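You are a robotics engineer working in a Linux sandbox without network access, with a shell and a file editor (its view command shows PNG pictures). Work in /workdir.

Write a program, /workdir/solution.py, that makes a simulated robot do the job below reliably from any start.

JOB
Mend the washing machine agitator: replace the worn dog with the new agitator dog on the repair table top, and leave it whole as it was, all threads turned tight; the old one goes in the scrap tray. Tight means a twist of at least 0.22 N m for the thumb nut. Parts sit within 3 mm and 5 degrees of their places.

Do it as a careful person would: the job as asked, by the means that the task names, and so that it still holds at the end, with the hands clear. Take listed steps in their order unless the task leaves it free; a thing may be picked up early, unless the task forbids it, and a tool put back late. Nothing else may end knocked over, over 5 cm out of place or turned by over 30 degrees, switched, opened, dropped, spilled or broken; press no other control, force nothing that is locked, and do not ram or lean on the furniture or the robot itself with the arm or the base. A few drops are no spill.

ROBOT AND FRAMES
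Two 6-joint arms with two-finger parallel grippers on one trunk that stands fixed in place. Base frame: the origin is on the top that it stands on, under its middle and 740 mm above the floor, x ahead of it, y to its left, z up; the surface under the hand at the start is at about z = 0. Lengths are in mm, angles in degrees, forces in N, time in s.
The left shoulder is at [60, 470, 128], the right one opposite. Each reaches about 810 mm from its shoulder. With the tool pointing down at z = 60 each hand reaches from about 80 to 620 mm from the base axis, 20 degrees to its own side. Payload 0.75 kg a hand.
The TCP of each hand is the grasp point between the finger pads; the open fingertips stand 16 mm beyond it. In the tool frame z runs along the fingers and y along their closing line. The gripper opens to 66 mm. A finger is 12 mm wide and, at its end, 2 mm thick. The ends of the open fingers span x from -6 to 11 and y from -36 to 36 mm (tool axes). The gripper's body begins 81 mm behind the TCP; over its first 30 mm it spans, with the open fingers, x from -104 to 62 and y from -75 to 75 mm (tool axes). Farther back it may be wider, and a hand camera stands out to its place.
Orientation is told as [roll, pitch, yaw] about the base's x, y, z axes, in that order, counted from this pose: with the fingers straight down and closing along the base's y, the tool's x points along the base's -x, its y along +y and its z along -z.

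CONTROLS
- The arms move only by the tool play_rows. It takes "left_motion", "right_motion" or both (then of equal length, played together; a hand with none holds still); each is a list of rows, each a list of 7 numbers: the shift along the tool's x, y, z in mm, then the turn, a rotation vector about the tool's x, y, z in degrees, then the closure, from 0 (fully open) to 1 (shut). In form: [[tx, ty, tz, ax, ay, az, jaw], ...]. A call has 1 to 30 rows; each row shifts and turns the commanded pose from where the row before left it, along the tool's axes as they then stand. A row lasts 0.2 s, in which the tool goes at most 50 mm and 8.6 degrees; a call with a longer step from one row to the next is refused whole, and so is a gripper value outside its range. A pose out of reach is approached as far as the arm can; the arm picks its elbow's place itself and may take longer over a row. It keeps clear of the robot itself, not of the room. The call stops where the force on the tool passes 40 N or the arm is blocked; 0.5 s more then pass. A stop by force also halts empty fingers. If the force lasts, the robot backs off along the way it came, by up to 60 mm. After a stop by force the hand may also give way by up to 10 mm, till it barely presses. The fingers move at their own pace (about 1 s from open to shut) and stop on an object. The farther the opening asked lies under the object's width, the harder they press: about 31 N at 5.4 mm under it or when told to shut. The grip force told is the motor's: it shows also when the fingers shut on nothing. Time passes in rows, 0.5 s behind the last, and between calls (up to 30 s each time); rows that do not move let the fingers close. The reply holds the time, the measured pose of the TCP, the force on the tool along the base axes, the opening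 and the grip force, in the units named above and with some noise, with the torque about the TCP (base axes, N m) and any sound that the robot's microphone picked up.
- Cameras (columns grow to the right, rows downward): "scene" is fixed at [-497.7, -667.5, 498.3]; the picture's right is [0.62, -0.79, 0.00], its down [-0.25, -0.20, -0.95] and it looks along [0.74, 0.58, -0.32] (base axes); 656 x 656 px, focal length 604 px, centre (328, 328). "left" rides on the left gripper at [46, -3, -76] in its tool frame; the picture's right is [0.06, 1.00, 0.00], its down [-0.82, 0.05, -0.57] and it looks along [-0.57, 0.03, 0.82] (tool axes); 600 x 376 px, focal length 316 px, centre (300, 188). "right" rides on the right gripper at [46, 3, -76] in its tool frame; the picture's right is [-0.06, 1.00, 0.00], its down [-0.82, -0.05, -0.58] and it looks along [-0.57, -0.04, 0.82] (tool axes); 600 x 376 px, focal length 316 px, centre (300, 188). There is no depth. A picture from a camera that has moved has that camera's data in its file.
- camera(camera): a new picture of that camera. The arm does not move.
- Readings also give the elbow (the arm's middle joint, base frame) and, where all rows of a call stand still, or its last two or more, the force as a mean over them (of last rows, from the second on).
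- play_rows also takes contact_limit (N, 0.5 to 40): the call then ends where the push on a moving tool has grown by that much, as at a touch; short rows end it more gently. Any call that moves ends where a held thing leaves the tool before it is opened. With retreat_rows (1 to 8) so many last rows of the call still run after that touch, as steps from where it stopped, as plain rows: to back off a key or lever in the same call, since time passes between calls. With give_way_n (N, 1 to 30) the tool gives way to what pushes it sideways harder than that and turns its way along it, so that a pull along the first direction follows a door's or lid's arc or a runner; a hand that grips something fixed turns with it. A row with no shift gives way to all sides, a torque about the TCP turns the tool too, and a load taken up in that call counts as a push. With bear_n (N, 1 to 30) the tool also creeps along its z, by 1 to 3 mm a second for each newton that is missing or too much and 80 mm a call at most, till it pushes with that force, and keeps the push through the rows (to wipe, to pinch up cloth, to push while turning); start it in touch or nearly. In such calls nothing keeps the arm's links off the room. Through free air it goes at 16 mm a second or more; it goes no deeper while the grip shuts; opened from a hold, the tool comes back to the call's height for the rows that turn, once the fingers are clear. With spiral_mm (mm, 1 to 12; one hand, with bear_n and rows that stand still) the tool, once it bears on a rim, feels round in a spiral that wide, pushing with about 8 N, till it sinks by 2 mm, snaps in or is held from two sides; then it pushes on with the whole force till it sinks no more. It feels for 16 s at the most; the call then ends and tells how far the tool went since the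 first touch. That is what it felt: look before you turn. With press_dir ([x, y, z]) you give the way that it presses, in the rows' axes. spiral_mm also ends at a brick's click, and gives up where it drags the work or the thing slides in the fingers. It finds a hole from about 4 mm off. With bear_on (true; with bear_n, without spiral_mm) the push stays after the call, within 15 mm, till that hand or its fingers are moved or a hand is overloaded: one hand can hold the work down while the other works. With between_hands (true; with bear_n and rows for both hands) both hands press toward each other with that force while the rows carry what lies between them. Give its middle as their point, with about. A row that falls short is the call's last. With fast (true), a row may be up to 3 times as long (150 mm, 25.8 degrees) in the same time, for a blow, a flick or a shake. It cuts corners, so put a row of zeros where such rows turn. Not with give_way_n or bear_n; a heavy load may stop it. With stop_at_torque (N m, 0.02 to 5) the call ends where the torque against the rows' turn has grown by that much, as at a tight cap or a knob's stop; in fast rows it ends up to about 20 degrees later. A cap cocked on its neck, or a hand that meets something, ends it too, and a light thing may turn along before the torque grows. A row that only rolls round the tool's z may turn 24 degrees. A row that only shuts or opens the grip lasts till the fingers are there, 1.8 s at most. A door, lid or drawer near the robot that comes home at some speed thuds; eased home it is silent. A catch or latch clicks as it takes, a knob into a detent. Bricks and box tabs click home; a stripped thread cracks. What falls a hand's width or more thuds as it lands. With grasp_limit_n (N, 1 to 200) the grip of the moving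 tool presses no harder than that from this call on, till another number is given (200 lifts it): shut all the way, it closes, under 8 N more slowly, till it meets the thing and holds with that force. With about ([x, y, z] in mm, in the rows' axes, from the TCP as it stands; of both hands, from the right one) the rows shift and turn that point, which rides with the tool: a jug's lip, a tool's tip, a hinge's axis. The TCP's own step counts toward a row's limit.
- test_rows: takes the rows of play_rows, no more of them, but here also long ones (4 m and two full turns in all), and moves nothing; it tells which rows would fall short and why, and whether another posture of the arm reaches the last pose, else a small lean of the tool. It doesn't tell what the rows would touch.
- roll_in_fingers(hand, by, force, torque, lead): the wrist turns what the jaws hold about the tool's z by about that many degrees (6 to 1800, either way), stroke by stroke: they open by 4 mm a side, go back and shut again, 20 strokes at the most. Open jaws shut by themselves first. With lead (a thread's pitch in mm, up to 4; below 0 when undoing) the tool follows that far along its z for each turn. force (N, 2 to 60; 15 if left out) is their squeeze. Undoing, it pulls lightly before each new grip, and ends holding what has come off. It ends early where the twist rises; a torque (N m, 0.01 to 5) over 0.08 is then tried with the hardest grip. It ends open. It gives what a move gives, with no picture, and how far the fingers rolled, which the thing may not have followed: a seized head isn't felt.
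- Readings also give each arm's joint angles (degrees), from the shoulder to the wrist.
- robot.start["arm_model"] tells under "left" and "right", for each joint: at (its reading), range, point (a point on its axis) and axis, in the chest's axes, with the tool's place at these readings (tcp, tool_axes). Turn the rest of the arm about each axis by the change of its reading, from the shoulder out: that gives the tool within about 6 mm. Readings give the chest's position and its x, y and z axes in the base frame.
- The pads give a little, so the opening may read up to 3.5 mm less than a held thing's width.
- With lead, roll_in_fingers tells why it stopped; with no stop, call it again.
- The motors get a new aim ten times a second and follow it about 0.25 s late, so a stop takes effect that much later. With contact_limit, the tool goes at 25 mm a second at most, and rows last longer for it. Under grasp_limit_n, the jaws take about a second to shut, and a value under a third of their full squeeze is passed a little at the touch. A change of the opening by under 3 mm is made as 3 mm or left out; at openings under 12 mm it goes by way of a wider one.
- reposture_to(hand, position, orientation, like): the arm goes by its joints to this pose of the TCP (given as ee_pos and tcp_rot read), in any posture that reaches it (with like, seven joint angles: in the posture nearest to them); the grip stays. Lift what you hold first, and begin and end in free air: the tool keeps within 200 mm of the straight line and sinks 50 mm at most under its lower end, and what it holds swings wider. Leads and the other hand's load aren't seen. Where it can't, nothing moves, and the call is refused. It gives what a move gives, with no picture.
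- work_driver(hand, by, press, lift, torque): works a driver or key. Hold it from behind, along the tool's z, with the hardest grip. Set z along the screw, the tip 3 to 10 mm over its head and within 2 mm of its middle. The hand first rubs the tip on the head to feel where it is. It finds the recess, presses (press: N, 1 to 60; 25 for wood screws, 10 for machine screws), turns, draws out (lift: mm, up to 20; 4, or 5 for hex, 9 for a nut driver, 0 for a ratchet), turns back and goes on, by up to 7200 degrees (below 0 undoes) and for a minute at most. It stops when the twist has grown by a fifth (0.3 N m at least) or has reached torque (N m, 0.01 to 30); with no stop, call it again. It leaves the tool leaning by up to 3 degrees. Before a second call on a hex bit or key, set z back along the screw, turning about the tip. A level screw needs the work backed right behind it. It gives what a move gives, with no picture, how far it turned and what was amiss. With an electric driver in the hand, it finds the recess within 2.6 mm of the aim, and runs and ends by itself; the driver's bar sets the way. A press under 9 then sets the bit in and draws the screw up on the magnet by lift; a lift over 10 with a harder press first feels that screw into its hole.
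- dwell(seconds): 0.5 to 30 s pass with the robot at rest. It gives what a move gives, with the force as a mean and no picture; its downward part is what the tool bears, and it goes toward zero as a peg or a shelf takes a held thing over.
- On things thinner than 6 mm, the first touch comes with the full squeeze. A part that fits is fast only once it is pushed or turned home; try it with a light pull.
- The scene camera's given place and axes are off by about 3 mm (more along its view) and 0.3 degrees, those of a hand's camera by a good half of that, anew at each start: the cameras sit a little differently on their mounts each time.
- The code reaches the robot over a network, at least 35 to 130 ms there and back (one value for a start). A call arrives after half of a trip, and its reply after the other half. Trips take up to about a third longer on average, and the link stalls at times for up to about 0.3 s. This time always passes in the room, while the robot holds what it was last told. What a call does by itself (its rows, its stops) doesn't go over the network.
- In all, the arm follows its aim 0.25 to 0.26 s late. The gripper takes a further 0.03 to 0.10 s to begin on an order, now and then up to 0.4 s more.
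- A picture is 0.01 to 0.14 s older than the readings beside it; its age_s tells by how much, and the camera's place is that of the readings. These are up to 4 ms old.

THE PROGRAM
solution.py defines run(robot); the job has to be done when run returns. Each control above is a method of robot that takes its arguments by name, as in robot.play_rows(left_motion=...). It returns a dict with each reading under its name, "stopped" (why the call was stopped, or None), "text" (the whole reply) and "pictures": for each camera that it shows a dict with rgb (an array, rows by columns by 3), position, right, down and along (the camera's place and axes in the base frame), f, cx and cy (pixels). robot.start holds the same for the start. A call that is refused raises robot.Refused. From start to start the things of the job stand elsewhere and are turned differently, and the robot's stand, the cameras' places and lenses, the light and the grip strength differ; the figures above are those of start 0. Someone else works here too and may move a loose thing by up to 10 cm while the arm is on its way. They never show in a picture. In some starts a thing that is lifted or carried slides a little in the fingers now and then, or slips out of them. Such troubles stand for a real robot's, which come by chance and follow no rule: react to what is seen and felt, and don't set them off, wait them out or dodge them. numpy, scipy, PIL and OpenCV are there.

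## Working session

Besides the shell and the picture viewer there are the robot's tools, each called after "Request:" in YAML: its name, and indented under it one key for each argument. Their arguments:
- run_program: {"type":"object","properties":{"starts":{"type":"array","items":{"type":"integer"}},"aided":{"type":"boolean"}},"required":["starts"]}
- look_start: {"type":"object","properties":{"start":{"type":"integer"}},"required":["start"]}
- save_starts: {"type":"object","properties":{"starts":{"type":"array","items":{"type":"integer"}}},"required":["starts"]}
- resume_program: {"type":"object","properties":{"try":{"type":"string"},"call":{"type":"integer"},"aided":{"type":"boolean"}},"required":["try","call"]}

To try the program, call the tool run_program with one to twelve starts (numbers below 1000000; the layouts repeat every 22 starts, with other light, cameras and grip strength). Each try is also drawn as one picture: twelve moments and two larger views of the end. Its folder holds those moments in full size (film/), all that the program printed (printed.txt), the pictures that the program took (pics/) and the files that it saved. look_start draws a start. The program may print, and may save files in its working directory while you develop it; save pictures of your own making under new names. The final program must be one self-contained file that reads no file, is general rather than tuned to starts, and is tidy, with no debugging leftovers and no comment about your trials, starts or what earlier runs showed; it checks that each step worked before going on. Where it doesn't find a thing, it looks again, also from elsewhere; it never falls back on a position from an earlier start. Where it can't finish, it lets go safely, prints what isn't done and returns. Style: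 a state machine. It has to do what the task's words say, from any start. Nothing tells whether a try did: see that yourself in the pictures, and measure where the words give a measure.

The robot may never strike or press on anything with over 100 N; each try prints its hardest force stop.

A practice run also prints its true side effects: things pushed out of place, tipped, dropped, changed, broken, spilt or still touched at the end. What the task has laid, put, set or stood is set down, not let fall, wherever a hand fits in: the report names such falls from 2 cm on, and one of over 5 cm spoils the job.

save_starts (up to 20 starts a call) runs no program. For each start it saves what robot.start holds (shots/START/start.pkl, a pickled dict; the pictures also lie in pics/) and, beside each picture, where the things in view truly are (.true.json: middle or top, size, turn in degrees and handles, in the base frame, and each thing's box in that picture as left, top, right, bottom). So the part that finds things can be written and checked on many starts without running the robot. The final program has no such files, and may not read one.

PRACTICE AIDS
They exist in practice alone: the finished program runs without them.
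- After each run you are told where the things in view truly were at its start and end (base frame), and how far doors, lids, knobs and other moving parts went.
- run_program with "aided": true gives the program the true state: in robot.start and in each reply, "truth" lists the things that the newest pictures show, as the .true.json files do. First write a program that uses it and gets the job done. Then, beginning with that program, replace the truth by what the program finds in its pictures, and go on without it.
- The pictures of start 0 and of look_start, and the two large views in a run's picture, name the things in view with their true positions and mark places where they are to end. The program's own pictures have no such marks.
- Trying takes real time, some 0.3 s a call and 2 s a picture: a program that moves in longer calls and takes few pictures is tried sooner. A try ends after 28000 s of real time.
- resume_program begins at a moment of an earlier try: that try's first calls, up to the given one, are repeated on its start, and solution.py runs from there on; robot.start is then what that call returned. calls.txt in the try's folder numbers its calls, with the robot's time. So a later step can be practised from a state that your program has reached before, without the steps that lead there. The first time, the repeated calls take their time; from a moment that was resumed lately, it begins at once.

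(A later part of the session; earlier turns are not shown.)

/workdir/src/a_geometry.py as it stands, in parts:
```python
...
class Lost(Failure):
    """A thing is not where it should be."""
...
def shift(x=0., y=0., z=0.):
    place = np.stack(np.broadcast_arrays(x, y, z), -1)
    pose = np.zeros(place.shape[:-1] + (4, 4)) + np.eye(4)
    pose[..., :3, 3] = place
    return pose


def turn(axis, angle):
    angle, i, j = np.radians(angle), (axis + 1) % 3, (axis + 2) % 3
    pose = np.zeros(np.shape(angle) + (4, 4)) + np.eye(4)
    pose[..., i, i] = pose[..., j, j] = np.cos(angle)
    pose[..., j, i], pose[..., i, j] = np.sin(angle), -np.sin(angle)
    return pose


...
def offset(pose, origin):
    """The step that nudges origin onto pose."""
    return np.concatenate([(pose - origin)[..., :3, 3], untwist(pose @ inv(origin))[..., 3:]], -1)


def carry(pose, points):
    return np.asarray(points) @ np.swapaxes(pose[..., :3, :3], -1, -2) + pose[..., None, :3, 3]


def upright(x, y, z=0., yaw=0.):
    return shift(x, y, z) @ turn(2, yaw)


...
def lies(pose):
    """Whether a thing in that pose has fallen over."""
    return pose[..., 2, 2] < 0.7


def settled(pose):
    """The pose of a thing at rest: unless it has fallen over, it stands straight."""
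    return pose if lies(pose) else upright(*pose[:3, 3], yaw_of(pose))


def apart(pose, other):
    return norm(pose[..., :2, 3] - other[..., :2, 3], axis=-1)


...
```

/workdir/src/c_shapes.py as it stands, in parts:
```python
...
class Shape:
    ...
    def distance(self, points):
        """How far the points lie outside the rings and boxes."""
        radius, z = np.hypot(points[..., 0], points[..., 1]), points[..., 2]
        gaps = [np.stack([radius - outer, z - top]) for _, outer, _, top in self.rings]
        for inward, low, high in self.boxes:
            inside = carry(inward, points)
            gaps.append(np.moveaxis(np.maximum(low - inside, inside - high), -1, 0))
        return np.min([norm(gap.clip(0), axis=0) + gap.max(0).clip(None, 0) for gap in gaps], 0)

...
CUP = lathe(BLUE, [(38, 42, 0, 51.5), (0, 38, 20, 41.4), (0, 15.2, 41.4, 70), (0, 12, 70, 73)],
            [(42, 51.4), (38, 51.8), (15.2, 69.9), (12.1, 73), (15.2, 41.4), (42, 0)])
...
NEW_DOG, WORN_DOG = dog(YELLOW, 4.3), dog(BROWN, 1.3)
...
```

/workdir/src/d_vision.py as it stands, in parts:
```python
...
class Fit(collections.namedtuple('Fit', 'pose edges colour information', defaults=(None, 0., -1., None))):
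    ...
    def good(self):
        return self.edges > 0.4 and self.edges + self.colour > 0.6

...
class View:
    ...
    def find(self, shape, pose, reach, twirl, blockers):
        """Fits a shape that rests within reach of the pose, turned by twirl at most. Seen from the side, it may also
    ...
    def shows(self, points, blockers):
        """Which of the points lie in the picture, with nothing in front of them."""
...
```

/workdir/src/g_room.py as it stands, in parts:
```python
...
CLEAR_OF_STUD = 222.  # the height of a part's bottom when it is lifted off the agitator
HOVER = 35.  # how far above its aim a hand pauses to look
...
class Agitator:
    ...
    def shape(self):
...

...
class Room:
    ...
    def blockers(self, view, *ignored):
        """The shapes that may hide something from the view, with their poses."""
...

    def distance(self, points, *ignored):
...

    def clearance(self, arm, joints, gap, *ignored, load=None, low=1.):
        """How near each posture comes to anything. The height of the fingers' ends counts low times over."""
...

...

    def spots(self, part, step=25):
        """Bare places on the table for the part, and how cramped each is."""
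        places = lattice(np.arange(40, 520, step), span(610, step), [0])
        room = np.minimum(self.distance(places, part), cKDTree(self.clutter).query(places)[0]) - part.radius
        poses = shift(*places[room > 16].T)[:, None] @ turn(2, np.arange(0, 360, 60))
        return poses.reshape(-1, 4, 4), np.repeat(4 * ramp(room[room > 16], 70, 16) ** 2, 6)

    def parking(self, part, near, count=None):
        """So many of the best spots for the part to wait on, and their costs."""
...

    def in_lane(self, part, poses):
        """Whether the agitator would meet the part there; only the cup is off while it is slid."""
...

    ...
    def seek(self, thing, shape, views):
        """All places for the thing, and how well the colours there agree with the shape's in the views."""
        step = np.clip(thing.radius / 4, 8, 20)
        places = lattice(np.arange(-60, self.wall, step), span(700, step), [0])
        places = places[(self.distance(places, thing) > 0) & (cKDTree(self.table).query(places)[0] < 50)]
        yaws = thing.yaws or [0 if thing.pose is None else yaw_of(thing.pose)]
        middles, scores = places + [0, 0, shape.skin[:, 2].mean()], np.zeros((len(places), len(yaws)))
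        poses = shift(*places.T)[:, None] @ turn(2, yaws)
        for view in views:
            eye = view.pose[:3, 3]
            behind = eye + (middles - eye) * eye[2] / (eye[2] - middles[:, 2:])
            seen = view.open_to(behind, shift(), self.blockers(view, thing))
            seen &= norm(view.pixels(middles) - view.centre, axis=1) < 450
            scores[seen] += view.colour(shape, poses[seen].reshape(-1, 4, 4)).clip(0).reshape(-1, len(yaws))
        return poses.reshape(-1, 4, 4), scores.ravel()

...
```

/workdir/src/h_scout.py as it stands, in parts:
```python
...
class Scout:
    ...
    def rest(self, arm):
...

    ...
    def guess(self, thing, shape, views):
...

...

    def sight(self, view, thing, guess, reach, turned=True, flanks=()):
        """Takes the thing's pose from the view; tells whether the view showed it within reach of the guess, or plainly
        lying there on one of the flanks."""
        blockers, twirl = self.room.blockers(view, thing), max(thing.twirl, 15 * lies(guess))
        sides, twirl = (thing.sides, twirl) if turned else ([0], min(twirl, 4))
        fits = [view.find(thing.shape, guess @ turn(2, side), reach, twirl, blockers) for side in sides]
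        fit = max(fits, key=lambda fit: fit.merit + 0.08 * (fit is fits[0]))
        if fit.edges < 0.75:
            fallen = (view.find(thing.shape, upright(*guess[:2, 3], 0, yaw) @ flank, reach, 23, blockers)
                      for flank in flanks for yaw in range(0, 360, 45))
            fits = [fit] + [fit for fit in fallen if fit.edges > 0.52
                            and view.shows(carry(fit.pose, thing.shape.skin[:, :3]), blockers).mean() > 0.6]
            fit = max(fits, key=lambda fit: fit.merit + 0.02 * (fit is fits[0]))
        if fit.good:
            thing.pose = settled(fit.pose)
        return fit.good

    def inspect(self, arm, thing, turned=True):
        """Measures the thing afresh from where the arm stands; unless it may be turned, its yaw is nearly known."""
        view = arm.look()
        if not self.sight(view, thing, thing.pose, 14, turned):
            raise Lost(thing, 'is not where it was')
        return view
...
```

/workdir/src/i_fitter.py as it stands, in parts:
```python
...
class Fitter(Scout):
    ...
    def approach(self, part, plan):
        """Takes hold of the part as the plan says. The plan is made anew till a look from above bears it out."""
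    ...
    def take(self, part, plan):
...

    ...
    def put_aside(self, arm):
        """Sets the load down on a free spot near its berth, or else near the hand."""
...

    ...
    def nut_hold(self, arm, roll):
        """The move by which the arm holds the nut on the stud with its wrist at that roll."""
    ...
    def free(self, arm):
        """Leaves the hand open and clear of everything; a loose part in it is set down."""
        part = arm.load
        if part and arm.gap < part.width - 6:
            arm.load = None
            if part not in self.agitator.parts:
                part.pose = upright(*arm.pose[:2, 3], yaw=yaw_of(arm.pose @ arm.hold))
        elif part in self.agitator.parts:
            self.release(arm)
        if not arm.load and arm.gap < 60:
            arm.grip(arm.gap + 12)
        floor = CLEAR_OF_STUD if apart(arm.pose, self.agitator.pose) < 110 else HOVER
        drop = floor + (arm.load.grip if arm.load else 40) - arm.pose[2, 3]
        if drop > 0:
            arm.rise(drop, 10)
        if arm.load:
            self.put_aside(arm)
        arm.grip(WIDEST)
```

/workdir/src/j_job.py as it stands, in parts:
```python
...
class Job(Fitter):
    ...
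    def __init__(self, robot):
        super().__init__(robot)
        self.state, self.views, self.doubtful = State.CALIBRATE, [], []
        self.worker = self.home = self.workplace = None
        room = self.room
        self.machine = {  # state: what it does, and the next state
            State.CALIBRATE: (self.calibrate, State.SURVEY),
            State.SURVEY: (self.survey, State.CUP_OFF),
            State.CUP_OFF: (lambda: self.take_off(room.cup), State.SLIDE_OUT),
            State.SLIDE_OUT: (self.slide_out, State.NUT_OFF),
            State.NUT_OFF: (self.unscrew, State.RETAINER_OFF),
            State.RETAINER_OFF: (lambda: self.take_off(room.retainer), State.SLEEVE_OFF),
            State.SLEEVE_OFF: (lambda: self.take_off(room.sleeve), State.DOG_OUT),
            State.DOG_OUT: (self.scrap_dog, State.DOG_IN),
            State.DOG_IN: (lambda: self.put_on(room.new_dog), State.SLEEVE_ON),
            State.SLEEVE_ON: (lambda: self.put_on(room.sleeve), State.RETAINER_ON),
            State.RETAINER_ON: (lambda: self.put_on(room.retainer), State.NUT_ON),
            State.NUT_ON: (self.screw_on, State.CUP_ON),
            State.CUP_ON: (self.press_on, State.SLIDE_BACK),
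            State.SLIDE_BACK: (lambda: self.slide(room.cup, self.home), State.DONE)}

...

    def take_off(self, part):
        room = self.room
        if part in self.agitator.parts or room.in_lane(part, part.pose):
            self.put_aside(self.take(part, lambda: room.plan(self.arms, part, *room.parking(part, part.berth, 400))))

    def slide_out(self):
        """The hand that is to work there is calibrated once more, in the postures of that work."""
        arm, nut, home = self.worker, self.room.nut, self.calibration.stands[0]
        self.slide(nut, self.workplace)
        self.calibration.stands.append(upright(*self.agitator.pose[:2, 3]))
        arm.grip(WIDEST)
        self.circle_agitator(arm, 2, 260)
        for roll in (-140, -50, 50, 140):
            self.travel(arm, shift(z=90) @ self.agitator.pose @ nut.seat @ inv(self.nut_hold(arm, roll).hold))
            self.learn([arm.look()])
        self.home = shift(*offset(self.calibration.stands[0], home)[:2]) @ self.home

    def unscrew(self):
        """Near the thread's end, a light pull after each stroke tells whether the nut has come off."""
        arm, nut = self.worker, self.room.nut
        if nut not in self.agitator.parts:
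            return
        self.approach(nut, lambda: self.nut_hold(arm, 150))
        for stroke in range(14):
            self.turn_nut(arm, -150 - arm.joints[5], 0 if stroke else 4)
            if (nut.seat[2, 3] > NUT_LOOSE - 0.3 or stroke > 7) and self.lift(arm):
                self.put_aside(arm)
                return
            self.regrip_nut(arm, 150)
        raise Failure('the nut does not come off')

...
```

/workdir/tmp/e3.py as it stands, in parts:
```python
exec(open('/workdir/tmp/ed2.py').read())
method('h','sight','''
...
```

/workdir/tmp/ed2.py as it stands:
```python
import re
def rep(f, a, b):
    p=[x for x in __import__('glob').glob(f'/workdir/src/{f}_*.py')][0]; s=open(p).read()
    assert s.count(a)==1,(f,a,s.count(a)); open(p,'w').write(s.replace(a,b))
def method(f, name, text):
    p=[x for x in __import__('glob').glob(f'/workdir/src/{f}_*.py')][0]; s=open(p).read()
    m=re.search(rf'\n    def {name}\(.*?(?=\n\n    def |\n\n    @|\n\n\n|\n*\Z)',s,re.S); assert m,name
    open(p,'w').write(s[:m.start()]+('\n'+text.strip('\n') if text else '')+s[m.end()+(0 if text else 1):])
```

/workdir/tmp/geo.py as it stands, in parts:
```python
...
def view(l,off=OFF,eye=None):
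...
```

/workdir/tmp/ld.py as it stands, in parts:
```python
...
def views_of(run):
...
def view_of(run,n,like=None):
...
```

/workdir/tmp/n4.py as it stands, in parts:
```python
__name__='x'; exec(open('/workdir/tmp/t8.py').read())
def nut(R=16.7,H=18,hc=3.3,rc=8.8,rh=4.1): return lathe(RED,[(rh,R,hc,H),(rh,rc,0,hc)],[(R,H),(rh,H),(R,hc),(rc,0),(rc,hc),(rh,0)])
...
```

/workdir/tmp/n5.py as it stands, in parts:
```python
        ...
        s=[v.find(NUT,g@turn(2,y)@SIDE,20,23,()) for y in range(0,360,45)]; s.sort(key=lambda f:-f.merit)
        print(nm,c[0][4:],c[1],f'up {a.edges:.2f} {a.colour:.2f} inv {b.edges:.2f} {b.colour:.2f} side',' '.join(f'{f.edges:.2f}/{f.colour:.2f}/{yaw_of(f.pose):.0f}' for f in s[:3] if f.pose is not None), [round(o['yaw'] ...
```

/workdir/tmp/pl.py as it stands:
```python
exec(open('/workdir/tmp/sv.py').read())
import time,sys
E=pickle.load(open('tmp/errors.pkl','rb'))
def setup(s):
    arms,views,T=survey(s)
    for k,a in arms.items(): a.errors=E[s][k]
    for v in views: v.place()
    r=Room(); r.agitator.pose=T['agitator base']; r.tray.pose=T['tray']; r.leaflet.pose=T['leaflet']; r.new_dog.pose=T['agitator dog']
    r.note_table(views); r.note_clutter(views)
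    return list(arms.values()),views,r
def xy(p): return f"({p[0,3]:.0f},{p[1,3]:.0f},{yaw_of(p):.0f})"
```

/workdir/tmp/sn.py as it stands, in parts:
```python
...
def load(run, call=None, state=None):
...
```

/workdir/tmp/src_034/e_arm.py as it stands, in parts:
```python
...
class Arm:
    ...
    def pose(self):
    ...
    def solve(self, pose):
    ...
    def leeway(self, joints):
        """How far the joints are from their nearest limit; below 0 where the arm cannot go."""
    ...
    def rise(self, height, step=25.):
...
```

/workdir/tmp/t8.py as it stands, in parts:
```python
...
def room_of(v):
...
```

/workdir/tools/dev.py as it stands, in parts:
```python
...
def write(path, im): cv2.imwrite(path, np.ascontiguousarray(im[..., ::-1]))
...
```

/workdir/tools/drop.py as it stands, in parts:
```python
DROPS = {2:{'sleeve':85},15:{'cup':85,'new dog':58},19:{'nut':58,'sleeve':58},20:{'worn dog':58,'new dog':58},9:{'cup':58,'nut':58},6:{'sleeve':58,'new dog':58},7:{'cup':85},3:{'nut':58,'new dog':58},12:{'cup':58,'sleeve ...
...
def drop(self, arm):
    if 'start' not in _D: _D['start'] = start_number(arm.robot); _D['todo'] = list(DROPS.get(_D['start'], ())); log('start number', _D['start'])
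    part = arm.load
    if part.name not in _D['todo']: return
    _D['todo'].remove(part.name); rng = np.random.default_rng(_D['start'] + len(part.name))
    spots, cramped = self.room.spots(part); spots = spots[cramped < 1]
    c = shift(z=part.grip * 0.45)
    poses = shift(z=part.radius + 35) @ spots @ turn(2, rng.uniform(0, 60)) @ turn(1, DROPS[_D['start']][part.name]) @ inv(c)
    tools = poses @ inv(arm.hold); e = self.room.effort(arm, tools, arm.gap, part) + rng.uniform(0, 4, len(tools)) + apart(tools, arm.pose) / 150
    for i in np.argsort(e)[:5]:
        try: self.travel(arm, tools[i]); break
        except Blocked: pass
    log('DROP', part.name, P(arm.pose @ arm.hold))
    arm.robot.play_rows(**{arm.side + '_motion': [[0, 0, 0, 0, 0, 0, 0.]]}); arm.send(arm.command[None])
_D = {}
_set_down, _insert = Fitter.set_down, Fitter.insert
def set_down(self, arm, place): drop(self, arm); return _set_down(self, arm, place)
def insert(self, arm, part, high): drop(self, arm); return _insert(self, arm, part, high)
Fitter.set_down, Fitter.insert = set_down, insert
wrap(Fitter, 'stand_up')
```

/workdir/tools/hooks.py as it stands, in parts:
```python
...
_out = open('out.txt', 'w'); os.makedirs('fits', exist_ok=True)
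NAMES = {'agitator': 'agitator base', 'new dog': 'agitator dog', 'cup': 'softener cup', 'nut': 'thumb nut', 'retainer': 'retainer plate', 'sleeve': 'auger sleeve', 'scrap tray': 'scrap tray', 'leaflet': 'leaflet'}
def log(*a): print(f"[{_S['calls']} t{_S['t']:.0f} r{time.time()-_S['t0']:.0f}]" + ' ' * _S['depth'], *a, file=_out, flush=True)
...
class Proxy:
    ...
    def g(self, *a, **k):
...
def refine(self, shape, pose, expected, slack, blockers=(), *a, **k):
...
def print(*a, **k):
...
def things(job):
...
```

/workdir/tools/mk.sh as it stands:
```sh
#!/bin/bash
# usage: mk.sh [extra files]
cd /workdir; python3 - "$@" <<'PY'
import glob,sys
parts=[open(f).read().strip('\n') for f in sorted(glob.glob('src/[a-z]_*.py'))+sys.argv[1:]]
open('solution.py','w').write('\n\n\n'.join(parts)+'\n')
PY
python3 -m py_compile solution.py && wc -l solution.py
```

View /workdir/tmp/m.png

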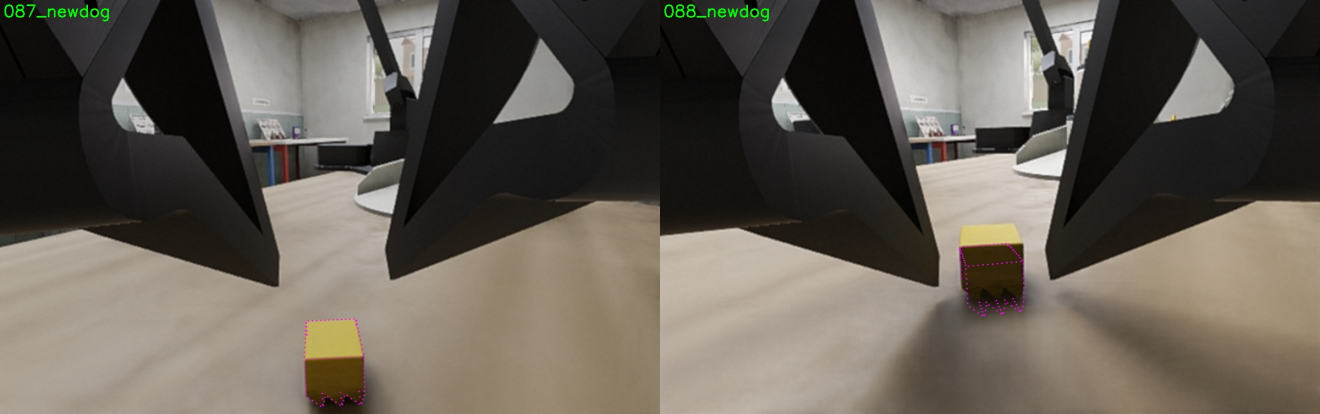

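```bash
cd /workdir && grep -A14 "cup has left" runs/030_start12/out.txt | grep "sight" | sed -E 's/ t[0-9]+ r[0-9]+\]/]/; s/ +/ /g' | cut -c1-140; cat > tmp/r2.py <<'E'
__name__='x'; exec(open('/workdir/tmp/t8.py').read())
for n in (88,92):
    v=view_of('035_start3',n); S,R,T=room_of(v); g=R.new_dog.pose
    for r in (14,7,4,2):
        f=v.find(NEW_DOG,g,r,4,R.blockers(v,R.new_dog)); print(n,r,offset(f.pose,g),f.edges,f.colour)
    f=v.refine(NEW_DOG,g,g,(10,10,5,1,1,4)); print('direct',offset(f.pose,g),f.edges,f.colour)
V=views_of('030_start12')
for n in range(len(V)):
    o=[o for o in V[n]['truth'].values() if o['name']=='softener cup' and o['tilt']>60]
    if o:
        v=view_of('030_start12',n); S,R,T=room_of(v); R.cup.pose=None; g=upright(*o[0]['centre'][:2])
        if R.cup in R.agitator.parts: R.agitator.parts.remove(R.cup)
        b=R.blockers(v,R.cup)
        fs=sorted([v.find(CUP,g@turn(2,y)@R.cup.flanks[0],33,23,b) for y in range(0,360,45)],key=lambda f:-f.merit)
        print(n,o[0]['centre'],f'up {v.find(CUP,g,33,0,b).edges:.2f}',[f'{f.edges:.2f}/{f.colour:.2f}' for f in fs[:2]], fs[0].pose is not None and v.shows(carry(fs[0].pose,CUP.skin[:,:3]),b).mean().round(2))
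E
python3 tmp/r2.py 2>&1 | head -40
```

```text
[102] sight cup (182.8,69.0,0.0|0.7,0.0) 33.0 -> False (182.8,69.0,0.0|0.7,0.0) T(124,246,-6|-140,90) #29 e0.00 c-1.00 all[0.0]
[110] sight cup (129.0,252.0,0.0|0.7,0.0) 33.0 -> False (182.8,69.0,0.0|0.7,0.0) T(124,246,-6|-140,90) #32 e0.22 c0.69 all[0.22]
[112] sight cup (129.0,241.5,0.0|0.7,0.0) 33.0 -> False (182.8,69.0,0.0|0.7,0.0) T(124,246,-6|-140,90) #33 e0.23 c0.82 all[0.23]
[114] sight cup (129.0,220.5,0.0|0.7,0.0) 33.0 -> False (182.8,69.0,0.0|0.7,0.0) T(124,246,-6|-140,90) #34 e0.25 c0.43 all[0.25]
88 14 [-5.6   5.67 -9.54 -2.73 -0.66  7.64] 0.47619047619047616 0.2987512946128845
88 7 [-1.44 -0.38 -7.11 -1.36 -0.14  3.46] 0.5 -0.08577586710453033
88 4 [-0.67  0.13  0.29  0.2   0.42  0.99] 0.8350515463917526 -0.3285326659679413
88 2 [-0.67  0.12  0.3   0.19  0.42  0.99] 0.8350515463917526 -0.3285326659679413
direct [-0.66  0.14  0.29  0.21  0.38  0.94] 0.8350515463917526 -0.3272849917411804
92 14 [ -7.16   7.59 -10.06  -1.49  -0.04   9.44] 0.4803921568627451 0.3519077003002167
92 7 [-1.52 -0.31 -6.9  -1.89 -0.8   3.78] 0.46078431372549017 -0.04223603755235672
92 4 [-0.59  0.53  0.36  0.47  0.01  0.52] 0.8181818181818182 -0.27232038974761963
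92 2 [-0.59  0.5   0.36  0.44  0.05  0.56] 0.797979797979798 -0.2723330557346344
direct [-0.59  0.5   0.36  0.43  0.05  0.57] 0.797979797979798 -0.27265360951423645
29 [124.0, 246.0, 42.0] up 0.00 ['0.00/-1.00', '0.00/-1.00'] False
30 [124.0, 246.0, 42.0] up 0.00 ['0.97/0.25', '0.82/0.12'] 0.21
31 [124.0, 246.0, 42.0] up 0.51 ['0.94/0.17', '0.87/0.14'] 0.17
32 [124.0, 246.0, 42.0] up 0.22 ['0.86/0.48', '0.73/0.54'] 0.88
33 [124.0, 246.0, 42.0] up 0.22 ['0.83/0.77', '0.87/0.55'] 0.89
34 [124.0, 246.0, 42.0] up 0.22 ['0.85/0.54', '0.49/0.26'] 1.0
35 [124.0, 246.0, 42.0] up 0.35 ['0.77/0.68', '0.75/0.68'] 1.0
36 [124.0, 246.0, 42.0] up 0.16 ['0.91/0.36', '0.74/0.47'] 0.97
37 [124.0, 246.0, 42.0] up 0.20 ['0.99/0.52', '0.44/0.44'] 0.48
38 [124.0, 246.0, 42.0] up 0.24 ['0.81/0.38', '0.70/0.74'] 0.98
39 [124.0, 246.0, 42.0] up 0.31 ['0.88/0.82', '0.86/0.50'] 0.95
40 [124.0, 246.0, 42.0] up 0.23 ['0.78/0.71', '0.77/0.71'] 1.0
41 [124.0, 246.0, 42.0] up 0.25 ['0.87/0.30', '0.78/0.25'] 0.26
42 [124.0, 246.0, 42.0] up 0.19 ['0.95/0.56', '0.90/0.22'] 0.74
43 [124.0, 246.0, 42.0] up 0.00 ['0.00/-1.00', '0.00/-1.00'] False
44 [124.0, 246.0, 42.0] up 0.00 ['0.00/-1.00', '0.00/-1.00'] False
45 [124.0, 246.0, 42.0] up 0.42 ['0.97/0.25', '0.97/0.24'] 0.2
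46 [124.0, 246.0, 42.0] up 0.41 ['0.86/0.50', '0.78/0.69'] 1.0
47 [124.0, 246.0, 42.0] up 0.25 ['0.86/0.79', '0.83/0.59'] 0.92
48 [124.0, 246.0, 42.0] up 0.15 ['0.74/0.30', '0.69/0.36'] 0.78
49 [124.0, 246.0, 42.0] up 0.25 ['0.84/0.57', '0.68/0.55'] 0.89
50 [124.0, 246.0, 42.0] up 0.28 ['0.85/0.46', '0.52/0.19'] 1.0
51 [124.0, 246.0, 42.0] up 0.21 ['0.93/0.46', '0.72/0.42'] 0.9
52 [124.0, 246.0, 42.0] up 0.34 ['0.92/0.83', '0.92/0.83'] 0.98
53 [124.0, 246.0, 42.0] up 0.31 ['0.76/0.76', '0.76/0.76'] 1.0
54 [124.0, 246.0, 42.0] up 0.15 ['0.83/0.60', '0.39/0.42'] 0.65
55 [124.0, 246.0, 42.0] up 0.23 ['0.82/0.88', '0.82/0.75'] 1.0
56 [124.0, 246.0, 42.0] up 0.29 ['0.86/0.74', '0.79/0.46'] 0.9
57 [124.0, 246.0, 42.0] up 0.17 ['0.76/0.40', '0.66/0.13'] 0.45
58 [124.0, 246.0, 42.0] up 0.00 ['0.00/-1.00', '0.00/-1.00'] False
```

```bash
cd /workdir && cat > tmp/e4.py <<'E'
exec(open('/workdir/tmp/ed2.py').read())
rep('c',"gaps = [np.stack([radius - outer, z - top]) for _, outer, _, top in self.rings]","gaps = [np.stack([radius - outer, z - top, bottom - 10 - z]) for _, outer, bottom, top in self.rings]")
rep('d',"self.edges > 0.4 and self.edges + self.colour > 0.6","self.edges > 0.4 and self.edges + max(self.colour, -0.2) > 0.6")
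method('h','sight','''
    def sight(self, view, thing, guess, reach, turned=True, flanks=()):
        """Takes the thing's pose from the view; tells whether the view showed it within reach of the guess, or plainly
        lying there on one of the flanks. The knurled nut has fewer clean edges than the rest."""
        def plain(fit):
            return (fit.edges > (0.52 if thing is self.room.nut else 0.7)
                    and view.shows(carry(fit.pose, thing.shape.skin[:, :3]), blockers).mean() > 0.6)

        blockers, twirl = self.room.blockers(view, thing), max(thing.twirl, 15 * lies(guess))
        if turned:
            fits = [view.find(thing.shape, guess @ turn(2, side), reach, twirl, blockers) for side in thing.sides]
        else:
            fits = [view.find(thing.shape, guess, within, min(twirl, 4), blockers) for within in (reach, 4)]
        best = max(fits, key=lambda fit: fit.merit + 0.08 * (fit is fits[0]))
        if best.edges < 0.75:
            fits = [view.find(thing.shape, upright(*guess[:2, 3], 0, yaw) @ flank, reach, 23, blockers)
                    for flank in flanks for yaw in range(0, 360, 45)]
            best = max([best, *filter(plain, fits)], key=lambda fit: fit.merit + 0.02 * (fit is best))
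        if best.good:
            thing.pose = settled(best.pose)
        return best.good
''')
rep('g',"""        places = places[(self.distance(places, thing) > 0) & (cKDTree(self.table).query(places)[0] < 50)]
""","""        places = places[cKDTree(self.table).query(places)[0] < 50]
        places = places[self.distance(places, thing) > min(thing.radius / 2, 30)]
""")
rep('g',"""    def spots(self, part, step=25):""",'''    def headroom(self, arm):
        """How far the hand has to rise to get clear of things."""
        heights = np.arange(0, 210, 10)
        joints = arm.solve(shift(z=heights) @ arm.pose)
        room = self.clearance(arm, joints, arm.gap, load=arm.load).clip(None, 20)
        return heights[np.where(arm.leeway(joints) > 0, room, -np.inf).argmax()]

    def spots(self, part, step=25):''')
rep('i',"""        floor = CLEAR_OF_STUD if apart(arm.pose, self.agitator.pose) < 110 else HOVER
        drop = floor + (arm.load.grip if arm.load else 40) - arm.pose[2, 3]
        if drop > 0:
            arm.rise(drop, 10)
""","""        if self.room.headroom(arm):
            arm.rise(self.room.headroom(arm), 10)
""")
method('j','take_off','''
    def take_off(self, part):
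        """A part that has fallen on the way is also brought to its berth, or as near as a hand can."""
        room = self.room

        def plan():
            return room.plan(self.arms, part, *room.parking(part, part.berth, 400))

        try:
            if part not in self.agitator.parts and apart(plan().goal, part.pose) < 60:
                return
        except Blocked:
            if not room.in_lane(part, part.pose):
                return
        self.put_aside(self.take(part, plan))
''')
rep('j',"""        if nut not in self.agitator.parts:
            return
        self.approach(nut, lambda: self.nut_hold(arm, 150))""","""        if nut not in self.agitator.parts:
            self.take_off(nut)
            return
        self.approach(nut, lambda: self.nut_hold(arm, 150))""")
E
python3 tmp/e4.py; awk 'length>120{print FILENAME": "FNR}' src/*.py; python3 tmp/r1.py; grep -n "withdraw" -A4 src/j_job.py | tail -6
```

```text
right goal [ 268.21 -137.75   53.79] q [  35.   15.  121.   63.   60. -125.] from [ 55.   3. 102.  -1.  76.  -4.] clear [13.26] [102.38]
arc lee 21.241776729131573 [94. 84. 73. 64. 55. 48. 42. 36. 32. 28. 25. 22. 20. 18. 15. 13.]
160 line lee [40. 40. 40. 39. 37.] [91. 77. 55. 34. 13.]
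270 line lee [40. 40. 40. 40. 40. 40. 40. 39. 37.] [138. 127. 117. 106.  96.  85.  61.  37.  13.]
1
right goal [ 265.1  -416.44   53.79] q [ -27.   -3.  149.   49.   68. -144.] from [ 15. -28. 131.  -2.  78.  -4.] clear [9.74] [105.57]
arc lee 15.782165215521786 [94. 82. 71. 61. 52. 44. 37. 30. 25. 21. 18. 15. 13. 11. 10. 10.]
160 line lee [23. 21. 19. 17. 16.] [93. 72. 51. 30. 10.]
270 line lee [23. 27. 30. 27. 24. 22. 19. 17. 16.] [144. 133. 123. 112. 102.  80.  57.  33.  10.]
1
64-
65:    def withdraw(self):
66-        for step, arm in itertools.product((self.free, self.rest), self.arms):
67-            with contextlib.suppress(Failure, arm.robot.Refused):
68-                step(arm)
69-
```

```bash
cd /workdir && cat > tmp/e5.py <<'E'
exec(open('/workdir/tmp/ed2.py').read())
method('j','take_off','''
    def take_off(self, part):
        """A part that has fallen on the way is also brought to its berth, or as near as a hand can."""
        def plan():
            return self.room.plan(self.arms, part, *self.room.parking(part, part.berth, 400))

        def astray():
            with contextlib.suppress(Blocked):
                return apart(plan().goal, part.pose) > 60

        if part in self.agitator.parts or self.room.in_lane(part, part.pose) or astray():
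            self.put_aside(self.take(part, plan))
''')
s=open('/workdir/tools/drop.py').read()
a=s.index('DROPS'); b=s.index('\n',a)
s=s[:a]+"DROPS = {2:{'sleeve':'tip'},15:{'cup':'tip','new dog':58},19:{'nut':58,'sleeve':58},20:{'worn dog':58,'new dog':58},9:{'cup':58,'nut':58},6:{'sleeve':58,'new dog':50},7:{'cup':'tip','worn dog':50},3:{'nut':58,'new dog':58},12:{'cup':'tip','sleeve':58},16:{'sleeve':'tip'},1:{'nut':50,'new dog':60},4:{'retainer':60,'new dog':55}}"+s[b:]
s=s.replace("    _D['todo'].remove(part.name);","    if DROPS[_D['start']][part.name] == 'tip': return 'tip'\n    _D['todo'].remove(part.name);")
s=s.replace("def set_down(self, arm, place): drop(self, arm); return _set_down(self, arm, place)",'''def set_down(self, arm, place):
    how, part = drop(self, arm), arm.load
    _set_down(self, arm, place)
    if how == 'tip':
        _D['todo'].remove(part.name); spots, cr = self.room.spots(part, 45); log('DROP tip', part.name)
        plan = functools.partial(self.room.plan, self.arms, part, spots @ part.flanks[0], cr * 3 + apart(spots, part.pose) / 200)
        _set_down(self, self.take(part, plan), plan().goal)
        raise Lost(part, 'was tipped by the hook')''')
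open('/workdir/tools/drop.py','w').write(s)
E
python3 tmp/e5.py; tools/mk.sh tools/hooks.py tools/drop.py; python3 tmp/t5.py 4 5
```

```text
1973 solution.py
4 right (131,-230,-128) -> (181,-250,-128) {'sle': '(465,-200,180)', 'ret': '(215,-600,120)', 'nut': '(340,-100,-120)', 'cup': '(265,0,-120)'} cup by right (265,0,-120) 1.8 15 haul right 0.9 10 7s 327
5 right (107,-213,-58) -> (207,-203,-58) {'sle': '(440,-250,-60)', 'ret': '(215,-600,180)', 'nut': '(290,-350,180)', 'cup': '(365,-100,60)'} cup by right (365,-100,180) 2.3 15 haul right 1.3 20 6s 327
```

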